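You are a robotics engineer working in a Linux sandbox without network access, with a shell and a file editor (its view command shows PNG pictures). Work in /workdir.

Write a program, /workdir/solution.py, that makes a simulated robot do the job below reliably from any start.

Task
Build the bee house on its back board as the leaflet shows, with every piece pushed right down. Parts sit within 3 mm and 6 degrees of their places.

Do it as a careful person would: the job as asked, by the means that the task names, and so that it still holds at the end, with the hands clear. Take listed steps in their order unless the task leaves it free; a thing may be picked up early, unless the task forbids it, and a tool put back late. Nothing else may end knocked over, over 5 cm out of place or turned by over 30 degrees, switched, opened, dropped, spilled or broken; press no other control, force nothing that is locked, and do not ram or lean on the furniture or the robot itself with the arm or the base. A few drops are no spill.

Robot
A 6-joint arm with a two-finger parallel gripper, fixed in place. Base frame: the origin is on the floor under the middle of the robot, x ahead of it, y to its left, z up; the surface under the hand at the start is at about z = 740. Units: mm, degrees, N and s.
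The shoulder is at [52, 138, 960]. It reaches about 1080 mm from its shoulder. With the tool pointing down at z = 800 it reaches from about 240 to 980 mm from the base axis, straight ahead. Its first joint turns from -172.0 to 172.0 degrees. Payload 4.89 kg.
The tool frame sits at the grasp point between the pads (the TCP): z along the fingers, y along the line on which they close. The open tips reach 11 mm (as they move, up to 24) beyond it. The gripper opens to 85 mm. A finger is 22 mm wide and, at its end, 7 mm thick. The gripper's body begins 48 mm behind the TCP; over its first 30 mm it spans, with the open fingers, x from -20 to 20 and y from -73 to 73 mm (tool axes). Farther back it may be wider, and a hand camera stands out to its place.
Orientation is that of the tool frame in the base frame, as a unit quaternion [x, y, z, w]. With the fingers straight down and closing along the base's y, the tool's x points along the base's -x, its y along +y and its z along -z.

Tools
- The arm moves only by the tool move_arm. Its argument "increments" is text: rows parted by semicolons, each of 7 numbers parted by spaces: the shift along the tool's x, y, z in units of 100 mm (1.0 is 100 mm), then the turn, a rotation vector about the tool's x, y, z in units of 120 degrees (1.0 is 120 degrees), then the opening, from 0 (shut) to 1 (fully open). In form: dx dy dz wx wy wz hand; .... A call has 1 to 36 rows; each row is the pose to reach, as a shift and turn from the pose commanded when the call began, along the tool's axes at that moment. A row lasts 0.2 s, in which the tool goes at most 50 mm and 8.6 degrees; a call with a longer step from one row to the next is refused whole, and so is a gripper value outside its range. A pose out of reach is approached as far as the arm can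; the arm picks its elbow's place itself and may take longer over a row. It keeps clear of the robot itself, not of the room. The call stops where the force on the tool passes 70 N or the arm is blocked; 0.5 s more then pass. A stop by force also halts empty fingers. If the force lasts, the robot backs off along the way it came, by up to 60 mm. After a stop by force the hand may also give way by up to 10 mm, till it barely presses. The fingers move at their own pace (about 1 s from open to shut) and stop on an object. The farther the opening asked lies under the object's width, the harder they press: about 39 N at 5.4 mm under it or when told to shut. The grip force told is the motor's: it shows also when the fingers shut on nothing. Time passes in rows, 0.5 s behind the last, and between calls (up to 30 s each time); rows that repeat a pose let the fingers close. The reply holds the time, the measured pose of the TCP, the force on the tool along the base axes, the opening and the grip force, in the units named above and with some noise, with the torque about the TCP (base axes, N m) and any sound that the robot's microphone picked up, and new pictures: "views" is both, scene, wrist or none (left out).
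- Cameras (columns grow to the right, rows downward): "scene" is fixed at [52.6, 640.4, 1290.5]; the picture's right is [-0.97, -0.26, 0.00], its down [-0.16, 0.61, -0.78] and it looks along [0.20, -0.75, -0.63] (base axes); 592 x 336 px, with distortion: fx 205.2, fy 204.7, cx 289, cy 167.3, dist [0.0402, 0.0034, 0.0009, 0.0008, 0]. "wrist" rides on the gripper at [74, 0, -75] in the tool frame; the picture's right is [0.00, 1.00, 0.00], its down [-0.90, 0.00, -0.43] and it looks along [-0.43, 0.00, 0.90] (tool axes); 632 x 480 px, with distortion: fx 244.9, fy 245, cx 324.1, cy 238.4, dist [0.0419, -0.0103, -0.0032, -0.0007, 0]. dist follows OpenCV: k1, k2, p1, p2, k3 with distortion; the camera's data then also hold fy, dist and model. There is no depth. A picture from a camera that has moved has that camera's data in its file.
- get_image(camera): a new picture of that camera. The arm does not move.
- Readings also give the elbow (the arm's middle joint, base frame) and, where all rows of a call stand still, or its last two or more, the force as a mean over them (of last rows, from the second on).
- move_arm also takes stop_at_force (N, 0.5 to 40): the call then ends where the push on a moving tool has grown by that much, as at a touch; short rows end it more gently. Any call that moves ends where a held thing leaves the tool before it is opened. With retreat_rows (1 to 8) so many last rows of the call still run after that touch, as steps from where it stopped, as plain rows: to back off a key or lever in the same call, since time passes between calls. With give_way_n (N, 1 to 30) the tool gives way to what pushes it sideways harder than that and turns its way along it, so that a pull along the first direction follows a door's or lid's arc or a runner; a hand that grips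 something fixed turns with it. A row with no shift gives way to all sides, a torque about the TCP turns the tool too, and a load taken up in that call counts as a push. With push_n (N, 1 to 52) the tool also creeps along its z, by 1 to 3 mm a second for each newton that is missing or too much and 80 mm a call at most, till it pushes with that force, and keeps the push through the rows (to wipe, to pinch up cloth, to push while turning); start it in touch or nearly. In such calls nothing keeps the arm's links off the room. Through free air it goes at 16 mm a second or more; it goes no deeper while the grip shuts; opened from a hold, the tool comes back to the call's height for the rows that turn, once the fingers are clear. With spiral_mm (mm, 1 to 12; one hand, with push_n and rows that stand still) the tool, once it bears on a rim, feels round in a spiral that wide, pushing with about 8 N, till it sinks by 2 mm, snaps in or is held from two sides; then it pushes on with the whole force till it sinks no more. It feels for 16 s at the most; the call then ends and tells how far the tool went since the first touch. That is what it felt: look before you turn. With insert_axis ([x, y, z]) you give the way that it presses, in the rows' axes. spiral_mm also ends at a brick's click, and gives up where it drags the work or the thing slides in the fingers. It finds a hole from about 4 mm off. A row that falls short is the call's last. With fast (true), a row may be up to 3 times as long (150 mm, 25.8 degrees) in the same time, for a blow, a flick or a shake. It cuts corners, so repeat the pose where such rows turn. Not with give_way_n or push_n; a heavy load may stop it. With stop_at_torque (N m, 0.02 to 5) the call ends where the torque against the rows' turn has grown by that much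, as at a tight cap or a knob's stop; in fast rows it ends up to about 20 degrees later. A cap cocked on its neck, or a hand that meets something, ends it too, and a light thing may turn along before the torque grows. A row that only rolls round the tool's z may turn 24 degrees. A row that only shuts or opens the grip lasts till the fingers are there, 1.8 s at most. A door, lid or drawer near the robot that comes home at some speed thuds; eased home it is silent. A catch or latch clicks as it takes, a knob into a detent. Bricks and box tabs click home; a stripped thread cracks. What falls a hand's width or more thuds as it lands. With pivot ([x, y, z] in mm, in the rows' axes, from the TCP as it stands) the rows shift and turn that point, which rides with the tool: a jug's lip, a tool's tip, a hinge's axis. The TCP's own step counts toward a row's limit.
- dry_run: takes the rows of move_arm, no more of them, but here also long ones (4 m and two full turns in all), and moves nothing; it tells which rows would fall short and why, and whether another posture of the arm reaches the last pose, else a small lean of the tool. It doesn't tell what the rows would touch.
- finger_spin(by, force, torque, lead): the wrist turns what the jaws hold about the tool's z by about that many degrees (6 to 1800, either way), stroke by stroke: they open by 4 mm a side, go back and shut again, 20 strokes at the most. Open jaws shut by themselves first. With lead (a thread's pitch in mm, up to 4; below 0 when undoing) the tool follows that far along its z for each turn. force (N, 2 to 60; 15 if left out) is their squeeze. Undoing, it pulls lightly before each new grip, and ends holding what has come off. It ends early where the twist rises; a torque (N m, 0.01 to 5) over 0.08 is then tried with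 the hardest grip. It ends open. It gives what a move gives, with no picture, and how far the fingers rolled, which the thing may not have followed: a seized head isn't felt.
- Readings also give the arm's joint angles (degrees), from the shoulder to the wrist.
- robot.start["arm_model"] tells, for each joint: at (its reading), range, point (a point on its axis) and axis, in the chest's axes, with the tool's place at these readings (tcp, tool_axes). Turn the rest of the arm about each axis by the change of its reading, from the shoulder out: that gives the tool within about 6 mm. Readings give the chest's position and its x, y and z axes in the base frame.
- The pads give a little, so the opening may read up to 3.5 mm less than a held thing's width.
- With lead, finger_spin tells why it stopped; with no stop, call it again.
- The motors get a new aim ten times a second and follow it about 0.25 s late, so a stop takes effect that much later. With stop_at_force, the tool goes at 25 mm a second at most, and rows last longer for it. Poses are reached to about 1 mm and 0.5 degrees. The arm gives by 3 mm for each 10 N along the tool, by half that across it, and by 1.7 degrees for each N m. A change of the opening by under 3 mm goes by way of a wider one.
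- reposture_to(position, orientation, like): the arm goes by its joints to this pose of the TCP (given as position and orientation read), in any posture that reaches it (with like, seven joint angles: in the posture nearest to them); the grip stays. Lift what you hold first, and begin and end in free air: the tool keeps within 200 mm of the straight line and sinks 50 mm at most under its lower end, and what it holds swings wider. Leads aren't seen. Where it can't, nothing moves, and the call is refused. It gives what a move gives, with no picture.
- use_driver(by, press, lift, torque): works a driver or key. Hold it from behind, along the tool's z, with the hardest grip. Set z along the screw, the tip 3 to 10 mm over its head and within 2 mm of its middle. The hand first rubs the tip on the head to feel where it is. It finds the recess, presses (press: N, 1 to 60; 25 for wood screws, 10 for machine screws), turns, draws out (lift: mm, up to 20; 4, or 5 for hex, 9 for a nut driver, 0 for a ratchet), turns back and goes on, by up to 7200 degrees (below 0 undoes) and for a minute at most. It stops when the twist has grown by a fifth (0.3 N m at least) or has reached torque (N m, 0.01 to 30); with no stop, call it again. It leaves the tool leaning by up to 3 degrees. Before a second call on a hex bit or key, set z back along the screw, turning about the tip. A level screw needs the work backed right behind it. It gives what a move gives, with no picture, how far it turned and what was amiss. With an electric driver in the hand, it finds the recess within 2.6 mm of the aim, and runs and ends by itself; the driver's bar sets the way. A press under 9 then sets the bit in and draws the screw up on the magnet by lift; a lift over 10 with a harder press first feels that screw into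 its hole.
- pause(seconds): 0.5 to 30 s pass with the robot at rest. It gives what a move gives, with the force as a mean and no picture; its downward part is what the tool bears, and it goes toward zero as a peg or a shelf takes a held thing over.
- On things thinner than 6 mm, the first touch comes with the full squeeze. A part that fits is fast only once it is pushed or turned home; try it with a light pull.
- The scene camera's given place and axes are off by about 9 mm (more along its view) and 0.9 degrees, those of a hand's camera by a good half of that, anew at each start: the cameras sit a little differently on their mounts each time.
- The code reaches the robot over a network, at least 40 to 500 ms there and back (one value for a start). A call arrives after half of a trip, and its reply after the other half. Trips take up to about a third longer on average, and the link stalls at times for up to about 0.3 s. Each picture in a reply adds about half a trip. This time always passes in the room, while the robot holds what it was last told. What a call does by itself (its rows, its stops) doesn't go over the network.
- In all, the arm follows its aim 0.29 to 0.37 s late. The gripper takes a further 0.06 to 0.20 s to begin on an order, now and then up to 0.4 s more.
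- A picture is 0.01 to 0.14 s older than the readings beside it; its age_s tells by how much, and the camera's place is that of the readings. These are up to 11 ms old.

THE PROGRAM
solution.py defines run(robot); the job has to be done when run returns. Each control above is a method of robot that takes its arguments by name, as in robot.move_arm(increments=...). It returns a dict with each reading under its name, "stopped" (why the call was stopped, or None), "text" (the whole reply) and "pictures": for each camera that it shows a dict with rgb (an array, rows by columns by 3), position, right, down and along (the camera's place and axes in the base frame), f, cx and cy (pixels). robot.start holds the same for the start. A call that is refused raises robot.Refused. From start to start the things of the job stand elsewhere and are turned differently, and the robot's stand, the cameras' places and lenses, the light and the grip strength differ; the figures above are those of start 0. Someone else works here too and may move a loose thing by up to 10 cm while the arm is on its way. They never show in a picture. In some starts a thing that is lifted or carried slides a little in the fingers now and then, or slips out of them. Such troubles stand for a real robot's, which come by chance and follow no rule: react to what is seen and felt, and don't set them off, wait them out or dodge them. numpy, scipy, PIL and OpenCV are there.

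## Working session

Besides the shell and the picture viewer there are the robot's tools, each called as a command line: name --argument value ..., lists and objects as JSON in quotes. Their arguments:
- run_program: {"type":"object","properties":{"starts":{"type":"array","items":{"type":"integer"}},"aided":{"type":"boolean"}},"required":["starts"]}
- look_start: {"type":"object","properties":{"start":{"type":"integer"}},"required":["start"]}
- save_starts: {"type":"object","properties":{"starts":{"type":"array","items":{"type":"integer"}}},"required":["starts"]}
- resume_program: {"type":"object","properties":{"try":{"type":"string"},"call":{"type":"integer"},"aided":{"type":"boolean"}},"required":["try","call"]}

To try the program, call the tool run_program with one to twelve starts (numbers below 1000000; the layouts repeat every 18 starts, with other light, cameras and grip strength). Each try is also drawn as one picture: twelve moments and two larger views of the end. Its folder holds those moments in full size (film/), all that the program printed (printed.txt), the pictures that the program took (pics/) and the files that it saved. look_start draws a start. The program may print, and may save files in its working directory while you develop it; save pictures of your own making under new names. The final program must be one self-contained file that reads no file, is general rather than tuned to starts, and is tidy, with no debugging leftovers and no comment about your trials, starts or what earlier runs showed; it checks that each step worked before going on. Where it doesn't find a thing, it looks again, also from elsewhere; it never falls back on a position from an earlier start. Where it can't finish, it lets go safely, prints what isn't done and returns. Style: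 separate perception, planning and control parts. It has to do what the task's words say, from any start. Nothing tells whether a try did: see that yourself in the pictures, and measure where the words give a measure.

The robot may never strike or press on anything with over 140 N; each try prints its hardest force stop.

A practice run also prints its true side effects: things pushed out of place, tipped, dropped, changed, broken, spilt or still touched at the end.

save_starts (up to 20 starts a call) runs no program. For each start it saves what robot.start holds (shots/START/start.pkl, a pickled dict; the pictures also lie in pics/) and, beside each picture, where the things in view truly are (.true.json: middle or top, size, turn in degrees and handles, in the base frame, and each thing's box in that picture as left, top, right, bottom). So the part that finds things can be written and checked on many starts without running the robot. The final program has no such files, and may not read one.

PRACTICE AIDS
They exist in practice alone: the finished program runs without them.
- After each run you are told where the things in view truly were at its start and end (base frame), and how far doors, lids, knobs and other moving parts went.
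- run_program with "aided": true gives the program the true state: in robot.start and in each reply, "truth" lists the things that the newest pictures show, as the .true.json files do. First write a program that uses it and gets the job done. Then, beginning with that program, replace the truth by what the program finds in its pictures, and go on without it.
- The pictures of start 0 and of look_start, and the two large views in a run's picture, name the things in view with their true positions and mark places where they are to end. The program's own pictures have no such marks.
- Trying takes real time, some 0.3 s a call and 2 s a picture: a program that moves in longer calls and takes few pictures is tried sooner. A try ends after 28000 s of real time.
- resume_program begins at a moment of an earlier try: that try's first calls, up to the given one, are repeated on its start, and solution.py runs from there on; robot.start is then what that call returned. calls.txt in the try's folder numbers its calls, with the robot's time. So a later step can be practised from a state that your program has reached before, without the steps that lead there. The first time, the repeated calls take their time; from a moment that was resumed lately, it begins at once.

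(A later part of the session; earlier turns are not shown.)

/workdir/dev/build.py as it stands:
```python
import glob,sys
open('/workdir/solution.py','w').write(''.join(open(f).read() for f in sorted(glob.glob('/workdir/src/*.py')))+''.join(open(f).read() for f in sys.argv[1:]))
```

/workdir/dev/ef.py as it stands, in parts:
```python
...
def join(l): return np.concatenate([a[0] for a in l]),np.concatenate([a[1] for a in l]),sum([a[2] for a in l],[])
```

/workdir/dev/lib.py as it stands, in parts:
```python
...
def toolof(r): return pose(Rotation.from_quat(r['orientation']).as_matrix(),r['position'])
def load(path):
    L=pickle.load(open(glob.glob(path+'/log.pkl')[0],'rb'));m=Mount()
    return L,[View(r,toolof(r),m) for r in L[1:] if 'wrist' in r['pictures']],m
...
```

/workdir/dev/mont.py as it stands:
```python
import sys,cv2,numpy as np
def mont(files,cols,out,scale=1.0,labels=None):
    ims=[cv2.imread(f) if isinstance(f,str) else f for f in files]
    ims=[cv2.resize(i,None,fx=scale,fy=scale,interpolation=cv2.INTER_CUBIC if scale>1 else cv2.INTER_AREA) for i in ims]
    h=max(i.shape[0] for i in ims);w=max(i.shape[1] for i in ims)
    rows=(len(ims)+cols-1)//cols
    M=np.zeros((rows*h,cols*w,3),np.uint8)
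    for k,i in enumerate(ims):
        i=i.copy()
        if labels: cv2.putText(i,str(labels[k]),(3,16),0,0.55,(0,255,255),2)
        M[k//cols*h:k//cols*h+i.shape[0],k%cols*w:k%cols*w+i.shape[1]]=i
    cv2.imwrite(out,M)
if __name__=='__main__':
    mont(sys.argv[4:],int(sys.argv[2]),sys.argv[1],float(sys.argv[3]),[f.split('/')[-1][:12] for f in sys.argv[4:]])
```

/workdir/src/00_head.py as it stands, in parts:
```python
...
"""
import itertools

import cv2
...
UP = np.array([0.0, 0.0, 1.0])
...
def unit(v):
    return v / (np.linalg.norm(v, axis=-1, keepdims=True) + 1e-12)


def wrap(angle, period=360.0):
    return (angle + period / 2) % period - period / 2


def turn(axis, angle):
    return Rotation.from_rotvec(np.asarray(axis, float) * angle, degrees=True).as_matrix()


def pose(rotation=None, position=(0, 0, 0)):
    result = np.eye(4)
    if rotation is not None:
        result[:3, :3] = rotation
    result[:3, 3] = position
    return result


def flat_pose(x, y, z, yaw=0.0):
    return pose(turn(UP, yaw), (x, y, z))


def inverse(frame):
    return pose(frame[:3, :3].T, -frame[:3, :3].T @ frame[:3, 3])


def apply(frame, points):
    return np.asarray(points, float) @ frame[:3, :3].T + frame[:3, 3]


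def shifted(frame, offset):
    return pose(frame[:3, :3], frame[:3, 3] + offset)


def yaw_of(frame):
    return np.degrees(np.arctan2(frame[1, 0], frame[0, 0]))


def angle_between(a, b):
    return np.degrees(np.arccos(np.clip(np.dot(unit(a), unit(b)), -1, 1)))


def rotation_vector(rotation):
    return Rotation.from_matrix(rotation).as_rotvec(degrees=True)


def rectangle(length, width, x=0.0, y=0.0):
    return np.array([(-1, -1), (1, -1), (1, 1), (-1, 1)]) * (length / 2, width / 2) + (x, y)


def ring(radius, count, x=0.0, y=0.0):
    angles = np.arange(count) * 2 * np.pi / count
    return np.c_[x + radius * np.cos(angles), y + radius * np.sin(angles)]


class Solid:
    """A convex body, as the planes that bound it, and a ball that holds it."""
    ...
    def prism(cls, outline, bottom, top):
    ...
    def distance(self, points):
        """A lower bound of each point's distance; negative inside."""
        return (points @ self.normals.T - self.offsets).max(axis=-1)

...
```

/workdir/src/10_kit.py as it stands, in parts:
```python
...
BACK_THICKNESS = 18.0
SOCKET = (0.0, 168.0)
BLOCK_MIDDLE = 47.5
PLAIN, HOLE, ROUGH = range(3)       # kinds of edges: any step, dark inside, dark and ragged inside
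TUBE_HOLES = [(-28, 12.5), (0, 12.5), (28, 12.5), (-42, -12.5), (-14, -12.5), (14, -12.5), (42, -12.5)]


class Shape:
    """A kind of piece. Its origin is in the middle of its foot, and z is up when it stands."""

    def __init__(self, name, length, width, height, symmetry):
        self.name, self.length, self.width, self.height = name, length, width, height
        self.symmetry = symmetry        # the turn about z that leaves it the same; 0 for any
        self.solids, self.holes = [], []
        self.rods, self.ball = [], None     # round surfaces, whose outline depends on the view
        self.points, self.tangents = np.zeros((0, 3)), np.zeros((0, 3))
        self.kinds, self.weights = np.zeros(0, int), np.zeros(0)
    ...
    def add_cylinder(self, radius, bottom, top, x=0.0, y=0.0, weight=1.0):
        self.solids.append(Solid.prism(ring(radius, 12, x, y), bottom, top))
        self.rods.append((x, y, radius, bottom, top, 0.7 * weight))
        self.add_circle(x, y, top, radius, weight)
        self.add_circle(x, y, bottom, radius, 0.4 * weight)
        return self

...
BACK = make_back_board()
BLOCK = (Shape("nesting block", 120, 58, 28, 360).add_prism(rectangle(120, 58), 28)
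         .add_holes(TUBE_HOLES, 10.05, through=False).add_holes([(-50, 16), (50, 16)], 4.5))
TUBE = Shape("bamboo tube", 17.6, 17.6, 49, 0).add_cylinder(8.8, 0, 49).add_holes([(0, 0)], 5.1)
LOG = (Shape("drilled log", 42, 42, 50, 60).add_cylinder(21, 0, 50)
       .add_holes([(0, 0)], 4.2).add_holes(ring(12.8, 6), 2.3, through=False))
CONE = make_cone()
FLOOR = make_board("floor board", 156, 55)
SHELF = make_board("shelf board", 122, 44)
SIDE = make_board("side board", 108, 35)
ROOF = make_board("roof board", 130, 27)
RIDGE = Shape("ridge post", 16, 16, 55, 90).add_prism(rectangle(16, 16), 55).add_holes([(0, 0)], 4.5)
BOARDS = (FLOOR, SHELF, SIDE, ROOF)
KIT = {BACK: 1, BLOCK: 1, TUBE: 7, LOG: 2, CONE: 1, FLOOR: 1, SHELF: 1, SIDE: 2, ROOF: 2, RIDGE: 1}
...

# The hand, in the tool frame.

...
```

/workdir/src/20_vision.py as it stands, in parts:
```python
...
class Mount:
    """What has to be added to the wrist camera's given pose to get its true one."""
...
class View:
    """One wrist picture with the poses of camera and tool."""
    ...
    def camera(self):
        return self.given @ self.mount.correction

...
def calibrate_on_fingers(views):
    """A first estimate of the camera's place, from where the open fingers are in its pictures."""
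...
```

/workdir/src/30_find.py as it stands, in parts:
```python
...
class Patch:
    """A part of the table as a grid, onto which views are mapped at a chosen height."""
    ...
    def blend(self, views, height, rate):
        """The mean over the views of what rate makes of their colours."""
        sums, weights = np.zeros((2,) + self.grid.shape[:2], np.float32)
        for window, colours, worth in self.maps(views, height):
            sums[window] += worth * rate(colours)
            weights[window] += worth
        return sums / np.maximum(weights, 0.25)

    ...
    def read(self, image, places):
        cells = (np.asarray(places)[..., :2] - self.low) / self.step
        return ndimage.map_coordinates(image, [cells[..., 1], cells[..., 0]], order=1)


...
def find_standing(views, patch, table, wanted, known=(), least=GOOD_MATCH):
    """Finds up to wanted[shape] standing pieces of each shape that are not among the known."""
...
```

View /workdir/start0/pics/000_scene.png

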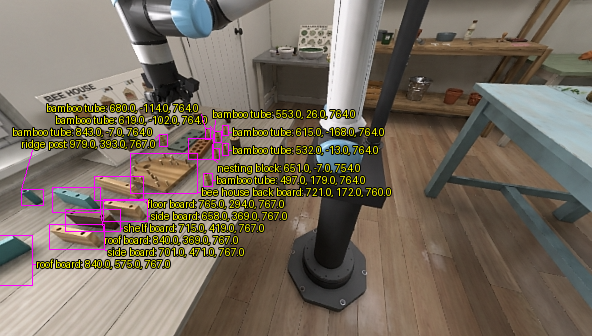

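View /workdir/start0/pics/000_wrist.png

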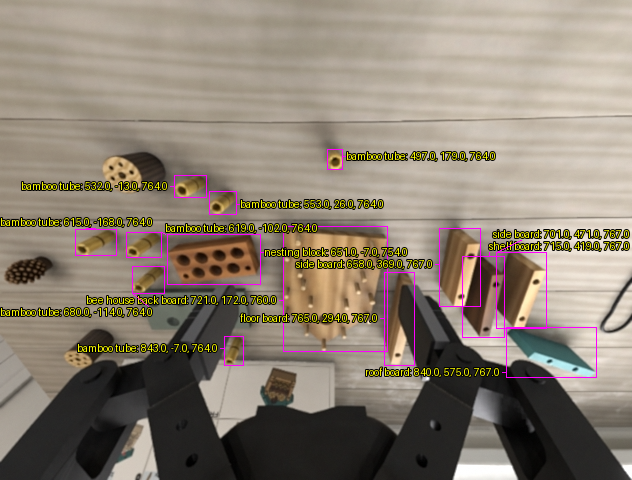

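```bash
cd /workdir && python3 - <<'E'
import pickle,numpy as np
np.set_printoptions(precision=2,suppress=True,linewidth=200)
for s in range(18):
    S=pickle.load(open(f'shots/{s}/start.pkl','rb'))
    m=S['arm_model']
    if s==0: print(m); print({k:v for k,v in S.items() if k not in('arm_model','pictures','truth')})
    print(s,S['position'],S['joint angles'],S.get('chest position'))
L=pickle.load(open('runs/005_start18/log.pkl','rb'))
print(L[5]['text'])
print({k:v for k,v in L[5]['pictures']['wrist'].items() if k!='rgb'})
E
ls runs/005_start18 ; cat runs/005_start18/calls.txt | head -8 | cut -c1-300
```

```text
{'at': [3.27, 2.6, 0.0, 108.48, 111.03, 89.81, 3.22], 'range': [[-170.0, 170.0], [-95.0, 112.0], [0.0, 0.0], [2.0, 164.0], [-66.0, 273.0], [-170.0, 170.0], [-175.0, 175.0]], 'point': [[60.0, 0.0, 0.0], [52.1, 137.8, 0.0], [52.1, 137.8, 0.0], [78.8, 8.1, 424.6], [444.0, 29.0, 283.6], [436.8, 155.7, 283.6], [536.5, 161.8, 183.5]], 'axis': [[0.0, 0.0, 1.0], [-0.057, 0.9984, 0.0], [0.0, 0.0, 0.0], [-0.057, 0.9984, 0.0], [0.057, -0.9984, 0.0], [-0.9984, -0.057, 0.0007], [-0.0009, 0.0033, -1.0]], 'slides': [False, False, False, False, False, False, False], 'tcp': [536.4, 162.2, 41.5], 'tool_axes': [[-1.0, -0.0009, 0.0009], [-0.0009, 1.0, 0.0033], [-0.0009, 0.0033, -1.0]]}
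{'stopped': None, 'text': 'time: 0.0\nposition: [536.2, 162.5, 1001.6]\norientation: [-0.001, 1.0, 0.002, -0.001]\nft_force: [-0.7, -1.0, 0.4]\nft_torque: [-0.01, -0.02, -0.04]\nfinger_gap: 85.1\ngrasp_force: 0.0\njoint angles: [3.3, 2.6, 0.0, 108.5, 111.0, 89.8, 3.2]\nelbow: [78.1, 6.9, 1383.4]\nchest position: [0.1, 0.2, 960.0]\nchest axes: [[1.0, 0.0004, 0.0], [-0.0004, 1.0, 0.0], [0.0, 0.0, 1.0]]', 'time': 0.0, 'position': [536.2, 162.5, 1001.6], 'orientation': [-0.001, 1.0, 0.002, -0.001], 'ft_force': [-0.7, -1.0, 0.4], 'ft_torque': [-0.01, -0.02, -0.04], 'finger_gap': 85.1, 'grasp_force': 0.0, 'joint angles': [3.3, 2.6, 0.0, 108.5, 111.0, 89.8, 3.2], 'elbow': [78.1, 6.9, 1383.4], 'chest position': [0.1, 0.2, 960.0], 'chest axes': [[1.0, 0.0004, 0.0], [-0.0004, 1.0, 0.0], [0.0, 0.0, 1.0]]}
0 [536.2, 162.5, 1001.6] [3.3, 2.6, 0.0, 108.5, 111.0, 89.8, 3.2] [0.1, 0.2, 960.0]
1 [486.7, -263.5, 986.1] [-47.2, 3.2, 0.0, 110.3, 113.5, 90.0, -47.2] [0.0, 0.1, 960.2]
2 [461.1, -134.3, 1027.5] [-37.0, -10.2, 0.0, 116.3, 106.1, 90.0, -37.0] [-0.1, -0.2, 960.1]
3 [248.2, 413.2, 1078.9] [48.4, -7.2, 0.0, 106.1, 98.9, 90.0, 48.4] [-0.0, -0.0, 960.0]
4 [568.7, -14.9, 1076.2] [-17.0, 0.6, 0.0, 99.2, 99.8, 90.0, -17.0] [-0.0, 0.1, 960.1]
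5 [456.8, -164.6, 984.1] [-40.7, -7.0, 0.0, 120.4, 113.4, 90.0, -40.8] [-0.1, -0.1, 959.8]
6 [431.1, -142.1, 1032.3] [-40.7, -14.4, 0.0, 118.8, 104.4, 90.0, -40.7] [-0.0, -0.2, 960.2]
7 [552.7, 186.6, 1083.3] [6.0, 2.9, 0.0, 95.7, 98.7, 90.0, 6.0] [0.2, 0.0, 959.9]
8 [402.0, 397.1, 1084.4] [34.5, 2.6, 0.0, 96.0, 98.5, 90.0, 34.5] [0.0, 0.1, 960.1]
9 [541.6, 37.4, 989.5] [-11.7, 0.5, 0.0, 112.6, 113.0, 90.0, -11.7] [-0.1, -0.0, 960.1]
10 [453.7, -72.1, 992.2] [-29.9, -12.0, 0.0, 123.2, 111.3, 90.1, -30.1] [0.0, 0.0, 960.0]
11 [364.6, 466.1, 1028.5] [42.9, 8.7, 0.0, 97.6, 106.3, 90.0, 42.8] [0.0, 0.1, 959.9]
12 [552.9, -66.1, 1085.3] [-23.3, -1.2, 0.0, 99.7, 98.5, 90.0, -23.3] [0.0, 0.0, 960.2]
13 [411.4, -228.7, 1027.3] [-51.7, -10.8, 0.0, 116.8, 106.0, 90.0, -51.7] [0.0, -0.2, 960.0]
14 [341.9, 335.8, 1040.5] [32.2, -8.4, 0.0, 112.9, 104.5, 90.0, 32.2] [0.1, 0.0, 959.9]
15 [603.0, -94.4, 1050.6] [-24.0, 7.1, 0.0, 96.0, 103.1, 90.0, -24.0] [0.2, 0.1, 960.0]
16 [535.6, 164.5, 1024.4] [3.5, 1.5, 0.0, 106.0, 107.5, 89.8, 3.5] [-0.1, -0.1, 960.1]
17 [590.0, -228.8, 1084.9] [-36.8, 9.9, 0.0, 87.7, 97.6, 90.0, -36.8] [0.0, 0.0, 959.8]
time: 13.1
position: [428.3, 98.1, 999.7]
orientation: [-0.002, 0.998, 0.001, -0.07]
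ft_force: [0.3, -0.2, -0.1]
mean force: [0.14, 1.15, -0.08]
ft_torque: [0.01, 0.0, -0.03]
finger_gap: 85.1
grasp_force: 0.1
joint angles: [-5.3, -10.8, 0.0, 119.3, 100.5, 90.6, -5.4]
elbow: [-18.8, 13.0, 1373.1]
joints allow a turn about the tool's z of: [180.0, -170.0]
chest position: [-0.1, -0.1, 960.0]
chest axes: [[1.0, 0.0, 0.0], [0.0, 1.0, 0.0], [0.0, 0.0, 1.0]]
{'position': array([ 363.4,   97.4, 1091.4]), 'right': array([-0.,  1.,  0.]), 'down': array([0.95, 0.  , 0.3 ]), 'along': array([ 0.3 ,  0.  , -0.95]), 'f': 244.9, 'cx': 324.1, 'cy': 238.4, 'fy': 245.0, 'dist': array([ 0.04, -0.01, -0.  , -0.  ,  0.  ]), 'model': 'radial', 'age_s': 0.092}
calls.txt
film
film.png
log.pkl
pics
printed.txt
solution.py
1 0.2 s get_image
2 5.1 s move_arm
3 7.8 s move_arm
4 10.4 s move_arm
5 13.1 s move_arm
6 15.7 s move_arm
7 18.4 s move_arm
8 21.0 s move_arm
```

```bash
cd /workdir && cat > dev/ortho.py <<'E'
exec(open('dev/lib.py').read())
ims=[]
for s in map(int,sys.argv[1:]):
    L,V,m=load(f'runs/005_start{s}')
    calibrate_on_fingers(V[:14])
    P=Patch((250,-800),(1250,1100),2.5)
    im=np.dstack([P.blend(V[:14],740,lambda c:c[...,k]) for k in (2,1,0)]).astype(np.uint8)
    ims.append(np.ascontiguousarray(im.transpose(1,0,2)[::-1,::-1]))
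mont(ims,2,'dev/a.png',1.0,sys.argv[1:])
E
python3 dev/ortho.py 18 19 21 23 24 26
```

```text
(no output)
```

View /workdir/dev/a.png

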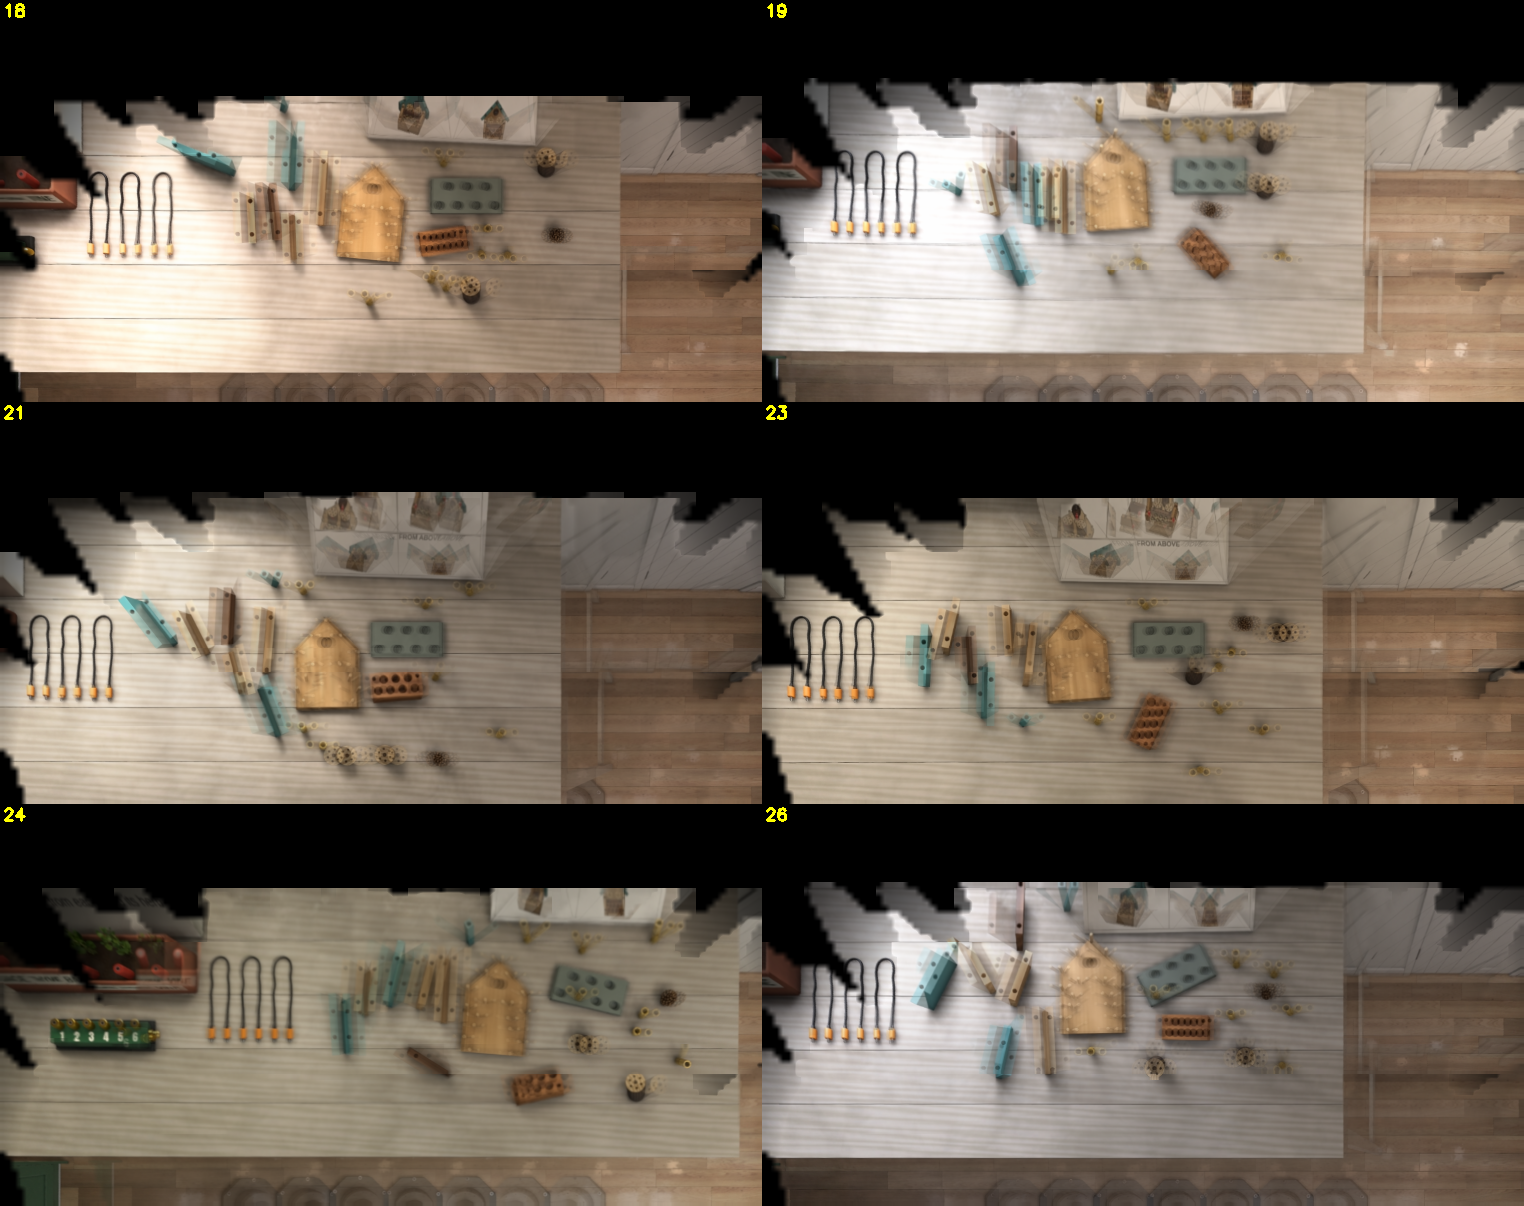

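```bash
cd /workdir && python3 - <<'E'
import re
s=open('src/10_kit.py').read()
i=s.index('# The hand, in the tool frame.')
s=s[:i]+'''def house_plan():
    """The leaflet's steps in their order: name, shape, pose on the back board, and the side
    (in the back board's axes) from which the piece comes in past close neighbours."""
    def step(name, shape, u, v, yaw=0.0, aside=(0, 0), foot=BACK_THICKNESS):
        return Step(name, shape, flat_pose(u, v, foot, yaw), np.array([*aside, 0.0]))
    sides = (("left", -1), ("right", 1))
    return [step("nesting block", BLOCK, 0, BLOCK_MIDDLE),
            *(step(f"bamboo tube {count}", TUBE, u, BLOCK_MIDDLE + v, foot=TUBE_FOOT)
              for count, (u, v) in enumerate(sorted(TUBE_HOLES), 1)),
            *(step(f"{name} log", LOG, 30 * side, 121) for name, side in sides),
            step("pine cone", CONE, *SOCKET, foot=CONE_FOOT),
            step("shelf", SHELF, 0, 87),
            step("floor", FLOOR, 0, 8, aside=(0, -1)),
            *(step(f"{name} side", SIDE, 70 * side, 71, 90, aside=(2 * side, 1.5)) for name, side in sides),
            step("ridge post", RIDGE, 0, 218.7, 45),
            *(step(f"{name} roof", ROOF, 51.97 * side, 166.7, -45 * side, aside=(2.5 * side, -1.5))
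              for name, side in sides)]


# The hand, in the tool frame.

FULL_GAP = 85.0


def finger_tip(gap):
    """How far the finger tips reach beyond the tool's origin at this opening."""
    return 24.3 - 13.3 * (gap / FULL_GAP) ** 2.4


def hand_boxes(gap):
    """Opposite corners of finger pads, finger backs, links, knuckles, palm and camera."""
    tip, half = finger_tip(gap), gap / 2
    finger = ((11, half, half + 7.5, tip - 38, tip), (8, half + 6, half + 14, tip - 38, tip - 13),
              (14, half + 3, half + 22, tip - 52, tip - 32), (18, 0, max(half + 31, 55), -80, tip - 46))
    boxes = [((-x, side * inner, near), (x, side * outer, far))
             for side in (-1, 1) for x, inner, outer, near, far in finger]
    boxes += [((-38, -45, -170), (38, 45, -60)), ((40, -45, -120), (105, 45, -58))]
    return np.sort(np.array(boxes, float), axis=1)


def hand_solids(gap):
    """The parts of the hand that the camera can see."""
    return [Solid.prism(rectangle(*(high - low)[:2], *(high + low)[:2] / 2), low[2], high[2])
            for low, high in hand_boxes(gap)[:-1]]


@functools.lru_cache(maxsize=None)
def hand_points(gap):
    """Points all over the hand's surface, closest together near the finger tips."""
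    points = []
    for low, high in hand_boxes(gap):
        counts = np.ceil((high - low) / (4.0 if high[2] > -5 else 12.0)).astype(int) + 1
        grid = np.stack(np.meshgrid(*map(np.linspace, low, high, counts)), axis=-1).reshape(-1, 3)
        points.append(grid[(np.isclose(grid, low) | np.isclose(grid, high)).any(axis=1)])
    return np.vstack(points)
'''
s=s.replace('''BLOCK_MIDDLE = 47.5
''','''BLOCK_MIDDLE = 47.5
TUBE_FOOT = 18.0                    # heights over the table at which tubes and cone come to stand
CONE_FOOT = 4.0
''')
s=s.replace('''class Shape:
''','''Step = collections.namedtuple("Step", "name shape place aside")


class Shape:
''')
s=s.replace("ring(radius, 12, x, y), bottom, top","ring(radius, 16, x, y), bottom, top")
open('src/10_kit.py','w').write(s)
s=open('src/00_head.py').read()
s=s.replace("import itertools\n","import collections\nimport functools\nimport itertools\n")
open('src/00_head.py','w').write(s)
E
cat > src/40_plan.py <<'E'


# ======================================================================================
# Planning
# ======================================================================================

DOWN = np.diag([-1.0, 1.0, -1.0])       # the tool pointing down, with the camera on the robot's side
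ARM_AXIS = np.array([60.0, 0.0, 960.0])  # the first joint's axis, at the height of the shoulder
ARM_OFFSET, ARM_LENGTH, WRIST_LINK, HAND_LENGTH = 134.4, 817.0, 100.0, 242.0
ROOMY = 4.0                             # a clearance that needs no improving


def arm_bearing(position, approach):
    """The first joint's angle for a tool at this position whose z is approach."""
    wrist = position - HAND_LENGTH * approach - ARM_AXIS
    return np.degrees(np.arctan2(wrist[1], wrist[0]) - np.arcsin(min(ARM_OFFSET / np.hypot(*wrist[:2]), 1)))


def arm_posture(tool):
    """How far the arm is stretched (mm), and the last joint's angle."""
    across = turn(UP, arm_bearing(tool[:3, 3], tool[:3, 2]))[:, 1]
    link = unit(np.cross(across, tool[:3, 2]))
    forearm_end = tool[:3, 3] - HAND_LENGTH * tool[:3, 2] + WRIST_LINK * link - ARM_AXIS - ARM_OFFSET * across
    return np.linalg.norm(forearm_end), np.degrees(np.arctan2(-link @ tool[:3, 1], link @ tool[:3, 0]))


def reachable(tool, margin=8.0):
    stretch, roll = arm_posture(tool)
    return 200 < stretch < ARM_LENGTH - margin and abs(roll) < 165


def lean_of(tool):
    return angle_between(tool[:3, 2], -UP)


def tool_pose(position, yaw=0.0, lean=(0, 0, 0)):
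    """The tool pointing down, turned by yaw and then leant by a rotation vector."""
    return pose(turn(lean, 1) @ turn(UP, yaw) @ DOWN, position)


def line(start, goal, stride, swing=7.5):
    """Evenly spaced poses from start to goal, rolling the way that the last joint allows."""
    def settings(tool):
        lean = unit(np.cross(-UP, tool[:3, 2])) * lean_of(tool)
        yaw = yaw_of(turn(lean, -1) @ tool[:3, :3] @ DOWN)
        return np.r_[tool[:3, 3], lean, wrap(arm_bearing(tool[:3, 3], tool[:3, 2]) - yaw)]

    def between(share):
        now = first + share * (last - first)
        return tool_pose(now[:3], arm_bearing(now[:3], turn(now[3:6], 1) @ -UP) - now[6], now[3:6])

    first, last = settings(start), settings(goal)
    for count in itertools.count(max(1, int(np.ceil(np.linalg.norm((last - first)[:3]) / stride)))):
        poses = [between(share) for share in np.linspace(0, 1, count + 1)]
        if all(np.linalg.norm(rotation_vector(a[:3, :3].T @ b[:3, :3])) < swing for a, b in zip(poses, poses[1:])):
            return poses[1:]


def clearance(points, solids, table, enough=ROOMY):
    """The least distance, up to enough, from the points to the solids and the table."""
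    least = min(enough, points[:, 2].min() - table)
    low, high = points.min(axis=0), points.max(axis=0)
    for solid in solids:
        if np.linalg.norm(solid.centre - np.clip(solid.centre, low, high)) < solid.radius + least:
            near = points[np.abs(points - solid.centre).max(axis=1) < solid.radius + enough]
            least = min(least, solid.distance(near).min(initial=enough))
    return least


def hand_clearance(tool, gap, solids, table, enough=ROOMY):
    return clearance(apply(tool, hand_points(round(gap))), solids, table, enough)


Grasp = collections.namedtuple("Grasp", "hold width cost")      # hold: the tool in the piece's frame


def pinch(point, closing, approach, width, cost):
    """The grasp whose pads close along closing, with their ends about this point of the piece."""
    axes = np.c_[np.cross(closing, approach), closing, approach]
    return Grasp(pose(axes, point - (finger_tip(width) - 8) * approach), width, cost)


def upright_grasps(shape, leans=(0,)):
    """Grasps from above on a standing piece; leans are turns about the line of closing."""
    if shape in BOARDS:
        yaws, depths = (0, 180), (24, 19, 15)
        shifts = np.arange(-6, 7) * (shape.length / 2 - 14) / 6
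    elif shape is BLOCK:
        yaws, depths, shifts = (0, 180), (21, 16), (0, -10, 10, -20, 20, -35, 35)
    else:
        yaws, shifts = range(0, 360, 90 if shape is RIDGE else 15), (0,)
        depths = {TUBE: (18, 14), LOG: (24, 17), CONE: (32, 28), RIDGE: (24, 17)}[shape]
    return [pinch(np.array([shift, 0, shape.height - depth + 8]), turn(UP, yaw)[:, 1],
                  turn(UP, yaw) @ turn((0, 1, 0), lean) @ -UP, shape.width,
                  0.03 * abs(shift) + 0.1 * (depths[0] - depth) + 0.05 * abs(lean))
            for yaw in yaws for shift in shifts for depth in depths for lean in leans]


def twins(shape):
    """The turns about its z that leave a piece the same."""
    return [pose(turn(UP, yaw)) for yaw in range(0, 360, shape.symmetry or 15)]


def rate_pick(tool, width, solids, table):
    """The best opening for coming down on a piece, and the cost of the narrowness there."""
    if not (reachable(tool) and reachable(shifted(tool, 15 * UP))):
        return None, np.inf
    options = []
    for spare, cost in ((24, 0), (16, 0.2), (11, 0.8), (7, 2.0)):
        gap = min(width + spare, FULL_GAP)
        room = hand_clearance(tool, gap, solids, table)
        options.append((cost + narrowness(room), gap))
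        if room >= ROOMY:
            break
    cost, gap = min(options)
    return gap, cost + awkwardness(tool)


def rate_place(tool, width, solids, table):
    """The best opening for letting go, and the cost of the narrowness there."""
    if not (reachable(tool) and reachable(shifted(tool, 80 * UP))):
        return None, np.inf
    options = []
    for spare, cost in ((10, 0), (6, 0.3), (3.5, 0.8)):
        room = hand_clearance(tool, width + spare, solids, table, enough=2.5)
        options.append((cost + narrowness(room + 1.5), width + spare))
        if room >= 2.5:
            break
    cost, gap = min(options)
    return gap, cost + awkwardness(tool)


def narrowness(room):
    return 0.5 * (ROOMY - room) ** 2 if room > 0.5 else np.inf


def awkwardness(tool):
    """A small cost that keeps the camera on the robot's side of the hand."""
    return 0.6 * (1 + tool[0, 0])


Transfer = collections.namedtuple("Transfer", "grasp open_gap goal free_gap cost")


def plan_transfer(piece, goals, grasps, solids, table):
    """The best way to take a piece and to put it at one of the goals, or None."""
    best, own, ratings = None, piece.solids(), {}
    for grasp in sorted(grasps, key=lambda grasp: grasp.cost):
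        limit = best.cost if best else np.inf
        take = piece.frame @ grasp.hold
        if grasp.cost + awkwardness(take) >= limit or lean_of(take) > 56:
            continue
        open_gap, pick_cost = rate_pick(take, grasp.width, solids + own, table)
        for goal in goals:
            put = goal @ grasp.hold
            limit = best.cost if best else np.inf
            if grasp.cost + pick_cost + awkwardness(put) >= limit or lean_of(put) > 56:
                continue
            key = np.round(put + 1e-4, 1).tobytes()
            if key not in ratings:
                ratings[key] = rate_place(put, grasp.width, solids, table)
            free_gap, place_cost = ratings[key]
            if grasp.cost + pick_cost + place_cost < limit:
                best = Transfer(grasp, open_gap, goal, free_gap, grasp.cost + pick_cost + place_cost)
    return best
E
cat > src/50_arm.py <<'E'


# ======================================================================================
# Control
# ======================================================================================

class Arm:
    """Moves the tool through poses of the base frame, and keeps the newest readings."""

    def __init__(self, robot):
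        self.robot, self.mount = robot, Mount()
        self.read(robot.start)
        self.aim, self.opening = self.tool, FULL_GAP        # what the robot was last told

    def read(self, reply):
        self.reply, self.gap = reply, reply["finger_gap"]
        self.tool = pose(Rotation.from_quat(reply["orientation"]).as_matrix(), reply["position"])

    def follow(self, poses, **options):
        """Goes through the poses, and tells whether it came to the last one."""
        for first in range(0, len(poses), 36):
            part = poses[first:first + 36]
            steps = [inverse(self.aim) @ frame for frame in part]
            rows = [(*step[:3, 3] / 100, *rotation_vector(step[:3, :3]) / 120, self.opening / FULL_GAP)
                    for step in steps]
            text = "; ".join(" ".join(f"{value:.5f}" for value in row) for row in rows)
            self.read(self.robot.move_arm(increments=text, views="none", **options))
            cut_short = bool(self.reply["stopped"]) or "out of reach" in self.reply["text"]
            self.aim = self.tool if cut_short or "push_n" in options else part[-1]
            if cut_short:
                return False
        return True

    def move(self, *goals, stride=45.0, **options):
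        """Goes along straight lines through the goals, easing off at each."""
        poses = [self.aim]
        for goal in goals:
            poses += line(poses[-1], goal, stride)
            if np.linalg.norm((poses[-1] - poses[-2])[:3, 3]) > 15:
                poses[-1:] = line(poses[-2], goal, 15)
        return self.follow(poses[1:], **options)

    def offset(self, goal):
        """The aim that brings the measured tool to the goal, given how the arm stands off now."""
        return pose(goal[:3, :3] @ self.tool[:3, :3].T @ self.aim[:3, :3], (goal + self.aim - self.tool)[:3, 3])

    def trim(self, goal, within=0.35, **options):
        """Corrects the pose till the measured tool is at the goal."""
        for _ in range(4):
            miss = inverse(goal) @ self.tool
            if np.linalg.norm(miss[:3, 3]) < within and np.linalg.norm(rotation_vector(miss[:3, :3])) < within:
                break
            if not self.move(self.offset(goal), stride=5, **options):
                return False
        return True

    def grip(self, opening):
        self.opening = float(np.clip(opening, 0, FULL_GAP))
        self.follow([self.aim])

    def look(self):
        self.read(self.robot.get_image(camera="wrist"))
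        return View(self.reply, self.tool, self.mount)
E
cat > dev/trace.py <<'E'


import pickle as _pk, time as _time
class _Traced:
    def __init__(s, r):
        s.r = r; s.start = r.start; s.Refused = r.Refused; s.log = [r.start]; s.f = open('trace.txt', 'w'); s.n = 0
        s.pk = open('log.pks', 'wb'); _pk.dump(r.start, s.pk)
    def __getattr__(s, name):
        def call(**kw):
            rep = getattr(s.r, name)(**kw); s.n += 1
            opts = {k: v for k, v in kw.items() if k not in ('increments', 'views', 'camera')}
            rows = kw.get('increments', '').split(';')
            extra = [l for l in rep['text'].split('\n') if l.split(':')[0] not in ('time', 'position', 'orientation', 'ft_force', 'mean force', 'ft_torque', 'finger_gap', 'grasp_force', 'joint angles', 'elbow', 'chest position', 'chest axes', "joints allow a turn about the tool's z of")]
            s.f.write(f"{s.n} t={rep.get('time')} {name[:4]} n={len(rows)} {opts} p={rep.get('position')} F={rep.get('ft_force')} gap={rep.get('finger_gap')} g={rep.get('grasp_force')} {rep.get('stopped') or ''} {' | '.join(extra)[:300]}\n"); s.f.flush()
            d = dict(rep); d['n'] = s.n; _pk.dump(d, s.pk); s.pk.flush()
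            return rep
        return call
_run = run
def note(*a):
    _T.f.write('   # ' + ' '.join(str(x) for x in a) + '\n'); _T.f.flush()
def run(robot):
    global _T
    np.set_printoptions(precision=2, suppress=True, linewidth=200)
    _T = _Traced(robot)
    try: _run(_T)
    except Exception:
        import traceback; note(traceback.format_exc()); print(traceback.format_exc()[-600:])
E
cat > dev/job1.py <<'E'

def view_pose(target, distance, yaw=0.0, pitch=0.0):
    rot = tool_pose((0,0,0), yaw, turn(UP, yaw) @ (0, -pitch, 0))[:3,:3]
    sight = unit(np.array([-0.22, 0, 1.0]))
    return pose(rot, target - rot @ (np.array([76, 0, -80]) + distance * sight))

def run(robot):
    arm = Arm(robot); table = 740
    views = []
    for x, pitch, ys in ((430, -8, range(-500, 701, 200)), (740, 0, range(700, -501, -200))):
        for y in ys:
            T = tool_pose((x, y, 1000), 0, (0, -pitch, 0))
            while not reachable(T): T = shifted(T, (-10, 0, 0))
            arm.move(T); views.append(arm.look())
    calibrate_on_fingers(views)
    P = Patch((280, -700), (1080, 850))
    B = find_standing(views, P, table, {BACK: 1, BLOCK: 1}, least=0.3)
    back = B[0]
    for yaw, pitch in ((0, 20), (0, -12), (80, 0), (130, 5), (-60, 5), (-120, 0)):
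        T = view_pose(back.middle, 260, yaw, pitch)
        if reachable(T): arm.move(T); views.append(arm.look())
    fit(views, B, reaches=(6, 4, 3, 2, 2), calibrate=True)
    table = back.frame[2, 3]
    B += find_standing(views, P, table, {k: n for k, n in KIT.items() if k not in (BACK, BLOCK)}, B)
    note('found', len(B), table, arm.mount.correction[:3, 3], back.frame[:3, 3], yaw_of(back.frame))
    placed = []
    safe = table + 145
    def at(T, z): return pose(T[:3, :3], (*T[:2, 3], z))
    arm.move(at(arm.aim, 950))
    for step in house_plan():
        note('=====', step.name)
        best = None
        for piece in B:
            if piece.shape is step.shape and piece not in placed:
                solids = [s for b in B if b is not piece for s in b.solids()]
                goals = [back.frame @ step.place @ t for t in twins(step.shape)]
                plan = plan_transfer(piece, goals, upright_grasps(step.shape), solids, table)
                if plan and (best is None or plan.cost < best[1].cost): best = piece, plan
        if best is None: note('no plan'); continue
        piece, plan = best
        take = piece.frame @ plan.grasp.hold
        note('plan', piece.frame[:3, 3], plan.grasp.hold[:3, 3], plan.open_gap, plan.free_gap, plan.cost)
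        arm.opening = FULL_GAP
        arm.move(at(take, safe)); v1 = arm.look()
        fit([v1], [piece], B); note('look1', piece.frame[:3, 3], yaw_of(piece.frame), piece.quality)
        arm.opening = plan.open_gap
        arm.move(at(piece.frame @ plan.grasp.hold, table + 55 + 35), stride=15); v2 = arm.look()
        old = piece.frame
        fit([v1, v2], [piece], B); note('look2', piece.frame[:3, 3], yaw_of(piece.frame), piece.quality)
        if not piece.shape.symmetry: piece.frame = pose(old[:3, :3], piece.frame[:3, 3])
        take = piece.frame @ plan.grasp.hold
        arm.move(arm.offset(take), stride=8, stop_at_force=8); arm.trim(take)
        arm.grip(0)
        note('take', take[:3, 3], 'tool', arm.tool[:3, 3])
        hold = inverse(arm.tool) @ piece.frame
        hold[1, 3] = 0
        arm.move(at(arm.aim, safe), stride=20)
        v = arm.look(); piece.frame = arm.tool @ hold
        fit([v], [piece], [], ANY_POSE); h2 = inverse(arm.tool) @ piece.frame
        note('in hand', hold[:3, 3], h2[:3, 3], rotation_vector(h2[:3, :3] @ hold[:3, :3].T), piece.quality)
        hold = inverse(plan.grasp.hold); hold[:3, 3] = (inverse(take) @ pose(None, piece.frame[:3, 3] * 0 + (take @ inverse(plan.grasp.hold))[:3, 3]))[:3, 3]
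        hold[0, 3] = h2[0, 3] if False else hold[0, 3]
        rel = inverse(back.frame) @ plan.goal
        put = plan.goal @ inverse(hold)
        arm.move(at(put, safe), stride=30); v = arm.look()
        piece.frame = arm.tool @ hold
        old = back.frame; fit([v], [back], B); note('back', (back.frame - old)[:3, 3], yaw_of(back.frame) - yaw_of(old), back.quality)
        fit([v], [piece], [], ANY_POSE); h2 = inverse(arm.tool) @ piece.frame
        note('in hand', hold[:3, 3], h2[:3, 3], rotation_vector(h2[:3, :3] @ hold[:3, :3].T), piece.quality)
        goal = back.frame @ rel; put = goal @ inverse(hold)
        entry = {TUBE: 46, CONE: 18}.get(step.shape, 40) - step.place[2, 3]
        aside = back.frame[:3, :3] @ step.aside
        arm.move(arm.offset(shifted(put, aside + (0, 0, 62))), stride=8)
        arm.move(arm.offset(shifted(put, aside + (0, 0, entry + 4))), stride=8, stop_at_force=6)
        arm.trim(shifted(put, (0, 0, entry + 3)), stop_at_force=6)
        note('over', (arm.tool - put)[:3, 3]); v = arm.look()
        arm.move(arm.offset(shifted(put, (0, 0, -3))), stride=3, stop_at_force=6)
        note('down1', (arm.tool - put)[:3, 3])
        high = (arm.tool - put)[2, 3]
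        if high > entry - 4:
            arm.follow([arm.aim] * 3, push_n=20, spiral_mm=4); note('spiral', (arm.tool - put)[:3, 3])
        for force in (10, 20, 35):
            arm.follow([arm.aim] * 5, push_n=force); note('push', force, (arm.tool - put)[:3, 3])
        arm.look()
        arm.grip(plan.free_gap)
        arm.move(at(arm.aim, table + 110), stride=8); arm.opening = FULL_GAP
        arm.move(at(arm.aim, safe)); v = arm.look()
        piece.frame = goal; placed.append(piece)
        fit([v], [piece], B, ANY_POSE); d = inverse(goal) @ piece.frame
        note('placed', d[:3, 3], rotation_vector(d[:3, :3]), piece.quality)
        piece.frame = goal
E
python3 dev/build.py dev/job1.py dev/trace.py && python3 - <<'E'
exec(open('/workdir/dev/lib.py').read())
L=pickle.load(open('/workdir/runs/005_start18/log.pkl','rb'))
for r in L[2:24:2]:
    T=toolof(r);print(arm_posture(T),arm_bearing(T[:3,3],T[:3,2]),r['joint angles'])
print(len(hand_points(30)))
a=tool_pose((500,0,900),100,(0,-20,0));b=tool_pose((700,300,900),-120,(10,0,0))
P=line(a,b,40);print(len(P),np.abs(P[-1]-b).max(),[round(arm_posture(p)[1]) for p in P])
E
```

```text
(np.float64(603.0597900874735), np.float64(-63.23159975994653)) -63.23802296847462 [-63.2, 21.2, 0.0, 85.0, 102.5, 97.0, -63.2]
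(np.float64(415.75580339203447), np.float64(-32.55144407055167)) -32.574088516774985 [-32.6, -10.3, 0.0, 119.0, 101.9, 94.2, -32.5]
(np.float64(483.48223163914616), np.float64(20.95899391709537)) 21.384413200434725 [21.4, 2.2, 0.0, 107.6, 102.4, 87.0, 21.0]
(np.float64(754.3055502028062), np.float64(49.97498938591905)) 50.48030904803832 [50.5, 45.8, 0.0, 45.4, 86.2, 83.8, 50.1]
(np.float64(757.359669836438), np.float64(23.775561479180137)) 24.00478672325978 [24.0, 47.1, 0.0, 44.0, 91.2, 90.0, 23.8]
(np.float64(637.986842212271), np.float64(-3.9676568593358064)) -3.738481729755634 [-3.7, 26.9, 0.0, 77.3, 104.3, 89.9, -3.9]
(np.float64(680.4083514599321), np.float64(-32.5546874541366)) -32.32555328692349 [-32.3, 33.4, 0.0, 67.2, 100.6, 89.9, -32.4]
(np.float64(507.8313938486709), np.float64(-14.672182157743174)) -14.442899233419473 [-14.4, 7.6, 0.0, 103.3, 111.0, 90.1, -14.6]
(np.float64(658.3167567515384), np.float64(0.5963450022861273)) 0.6216845927026461 [0.6, 36.6, 0.0, 72.7, 97.5, 89.7, 0.7]
(np.float64(598.1563956389986), np.float64(-131.7107444357993)) -1.8112349590497396 [-1.8, 29.3, 0.0, 86.0, 111.8, 86.5, -131.7]
(np.float64(565.2410153275576), np.float64(63.44222649263807)) 3.7280770295637757 [3.7, 26.3, 0.0, 92.4, 120.9, 94.4, 63.5]
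1548
32 1.0180856158115148e-11 [-113, -105, -97, -90, -82, -74, -66, -58, -50, -43, -35, -27, -19, -11, -3, 5, 13, 21, 28, 36, 44, 52, 60, 68, 76, 84, 92, 99, 107, 115, 123, 131]
```

run_program --starts '[21,23]' --aided true

```text
start 21: the program ran to its end; ended at 3 s after 2 calls; force stops 0; side effects: none; picture: runs/007_start21/film.png
truly, at the start (base frame, mm): bee house back board middle [600.0, 285.0, 760.0], turned -90.0 degrees; floor board middle [652.0, 434.0, 767.0], turned -4.0 degrees; side board middle [577.0, 512.0, 767.0], turned -165.0 degrees; roof board middle [478.0, 430.0, 767.0], turned 21.0 degrees; shelf board middle [709.0, 524.0, 767.0], turned -3.0 degrees; side board middle [671.0, 607.0, 767.0], turned 27.0 degrees; roof board middle [696.0, 703.0, 767.0], turned 38.0 degrees; ridge post middle [798.0, 415.0, 767.0], turned -28.0 degrees; nesting block middle [534.0, 112.0, 754.0], turned -85.0 degrees; bamboo tube middle [777.0, -72.0, 764.0], turned 32.0 degrees; bamboo tube middle [393.0, 296.0, 764.0], turned -173.0 degrees; bamboo tube middle [435.0, 343.0, 764.0], turned 49.0 degrees; bamboo tube middle [421.0, -145.0, 764.0], turned 90.0 degrees; bamboo tube middle [779.0, 344.0, 764.0], turned -81.0 degrees; bamboo tube middle [744.0, 39.0, 764.0], turned -83.0 degrees; bamboo tube middle [564.0, 15.0, 764.0], turned -115.0 degrees
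truly, at the end (base frame, mm): bee house back board middle [600.0, 285.0, 760.0], turned -90.0 degrees; floor board middle [652.0, 434.0, 767.0], turned -4.0 degrees; side board middle [577.0, 512.0, 767.0], turned -165.0 degrees; roof board middle [478.0, 430.0, 767.0], turned 21.0 degrees; shelf board middle [709.0, 524.0, 767.0], turned -3.0 degrees; side board middle [671.0, 607.0, 767.0], turned 27.0 degrees; roof board middle [696.0, 703.0, 767.0], turned 38.0 degrees; ridge post middle [798.0, 415.0, 767.0], turned -28.0 degrees; nesting block middle [534.0, 112.0, 754.0], turned -85.0 degrees; bamboo tube middle [777.0, -72.0, 764.0], turned 32.0 degrees; bamboo tube middle [393.0, 296.0, 764.0], turned -173.0 degrees; bamboo tube middle [435.0, 343.0, 764.0], turned 49.0 degrees; bamboo tube middle [421.0, -145.0, 764.0], turned 90.0 degrees; bamboo tube middle [779.0, 344.0, 764.0], turned -81.0 degrees; bamboo tube middle [744.0, 39.0, 764.0], turned -83.0 degrees; bamboo tube middle [564.0, 15.0, 764.0], turned -115.0 degrees
Traceback (most recent call last):
  File "solution.py", line 1082, in run
    try: _run(_T)
         ~~~~^^^^
  File "solution.py", line 980, in run
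    arm.move(T); views.append(arm.look())
                              ~~~~~~~~^^
  File "solution.py", line 965, in look
    self.read(self.robot.get_image(camera="wrist"))
    ~~~~~~~~~^^^^^^^^^^^^^^^^^^^^^^^^^^^^^^^^^^^^^^
  File "solution.py", line 919, in read
    self.reply, self.gap = reply, reply["finger_gap"]
                                  ~~~~~^^^^^^^^^^^^^^
KeyError: 'finger_gap'

start 23: the program ran to its end; ended at 4 s after 2 calls; force stops 0; side effects: none; picture: runs/007_start23/film.png
truly, at the start (base frame, mm): bee house back board middle [620.0, 317.0, 760.0], turned -86.0 degrees; floor board middle [621.0, 435.0, 767.0], turned -6.0 degrees; side board middle [682.0, 483.0, 767.0], turned 3.0 degrees; roof board middle [529.0, 546.0, 767.0], turned -1.0 degrees; shelf board middle [609.0, 583.0, 767.0], turned 3.0 degrees; side board middle [675.0, 629.0, 767.0], turned -13.0 degrees; roof board middle [608.0, 687.0, 767.0], turned -3.0 degrees; ridge post middle [452.0, 449.0, 767.0], turned 45.0 degrees; nesting block middle [451.0, 132.0, 754.0], turned 155.0 degrees; bamboo tube middle [456.0, 263.0, 764.0], turned -81.0 degrees; bamboo tube middle [483.0, -42.0, 764.0], turned 172.0 degrees; bamboo tube middle [744.0, 143.0, 764.0], turned -155.0 degrees; bamboo tube middle [336.0, 6.0, 764.0], turned -37.0 degrees; bamboo tube middle [633.0, -73.0, 764.0], turned 106.0 degrees; bamboo tube middle [431.0, -149.0, 764.0], turned 120.0 degrees; bamboo tube middle [595.0, -39.0, 764.0], turned -10.0 degrees
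truly, at the end (base frame, mm): bee house back board middle [620.0, 317.0, 760.0], turned -86.0 degrees; floor board middle [621.0, 435.0, 767.0], turned -6.0 degrees; side board middle [682.0, 483.0, 767.0], turned 3.0 degrees; roof board middle [529.0, 546.0, 767.0], turned -1.0 degrees; shelf board middle [609.0, 583.0, 767.0], turned 3.0 degrees; side board middle [675.0, 629.0, 767.0], turned -13.0 degrees; roof board middle [608.0, 687.0, 767.0], turned -3.0 degrees; ridge post middle [452.0, 449.0, 767.0], turned 45.0 degrees; nesting block middle [451.0, 132.0, 754.0], turned 155.0 degrees; bamboo tube middle [456.0, 263.0, 764.0], turned -81.0 degrees; bamboo tube middle [483.0, -42.0, 764.0], turned 172.0 degrees; bamboo tube middle [744.0, 143.0, 764.0], turned -155.0 degrees; bamboo tube middle [336.0, 6.0, 764.0], turned -37.0 degrees; bamboo tube middle [633.0, -73.0, 764.0], turned 106.0 degrees; bamboo tube middle [431.0, -149.0, 764.0], turned 120.0 degrees; bamboo tube middle [595.0, -39.0, 764.0], turned -10.0 degrees
Traceback (most recent call last):
  File "solution.py", line 1082, in run
    try: _run(_T)
         ~~~~^^^^
  File "solution.py", line 980, in run
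    arm.move(T); views.append(arm.look())
                              ~~~~~~~~^^
  File "solution.py", line 965, in look
    self.read(self.robot.get_image(camera="wrist"))
    ~~~~~~~~~^^^^^^^^^^^^^^^^^^^^^^^^^^^^^^^^^^^^^^
  File "solution.py", line 919, in read
    self.reply, self.gap = reply, reply["finger_gap"]
                                  ~~~~~^^^^^^^^^^^^^^
KeyError: 'finger_gap'
```

```bash
cd /workdir && python3 - <<'E'
s=open('src/50_arm.py').read()
s=s.replace('def follow(self, poses, **options):','def follow(self, poses, views="none", **options):').replace('views="none", **options))','views=views, **options))')
s=s.replace('''        self.read(self.robot.get_image(camera="wrist"))
''','''        self.follow([self.aim], views="wrist")
''')
open('src/50_arm.py','w').write(s)
E
python3 dev/build.py dev/job1.py dev/trace.py
```

```text
(no output)
```

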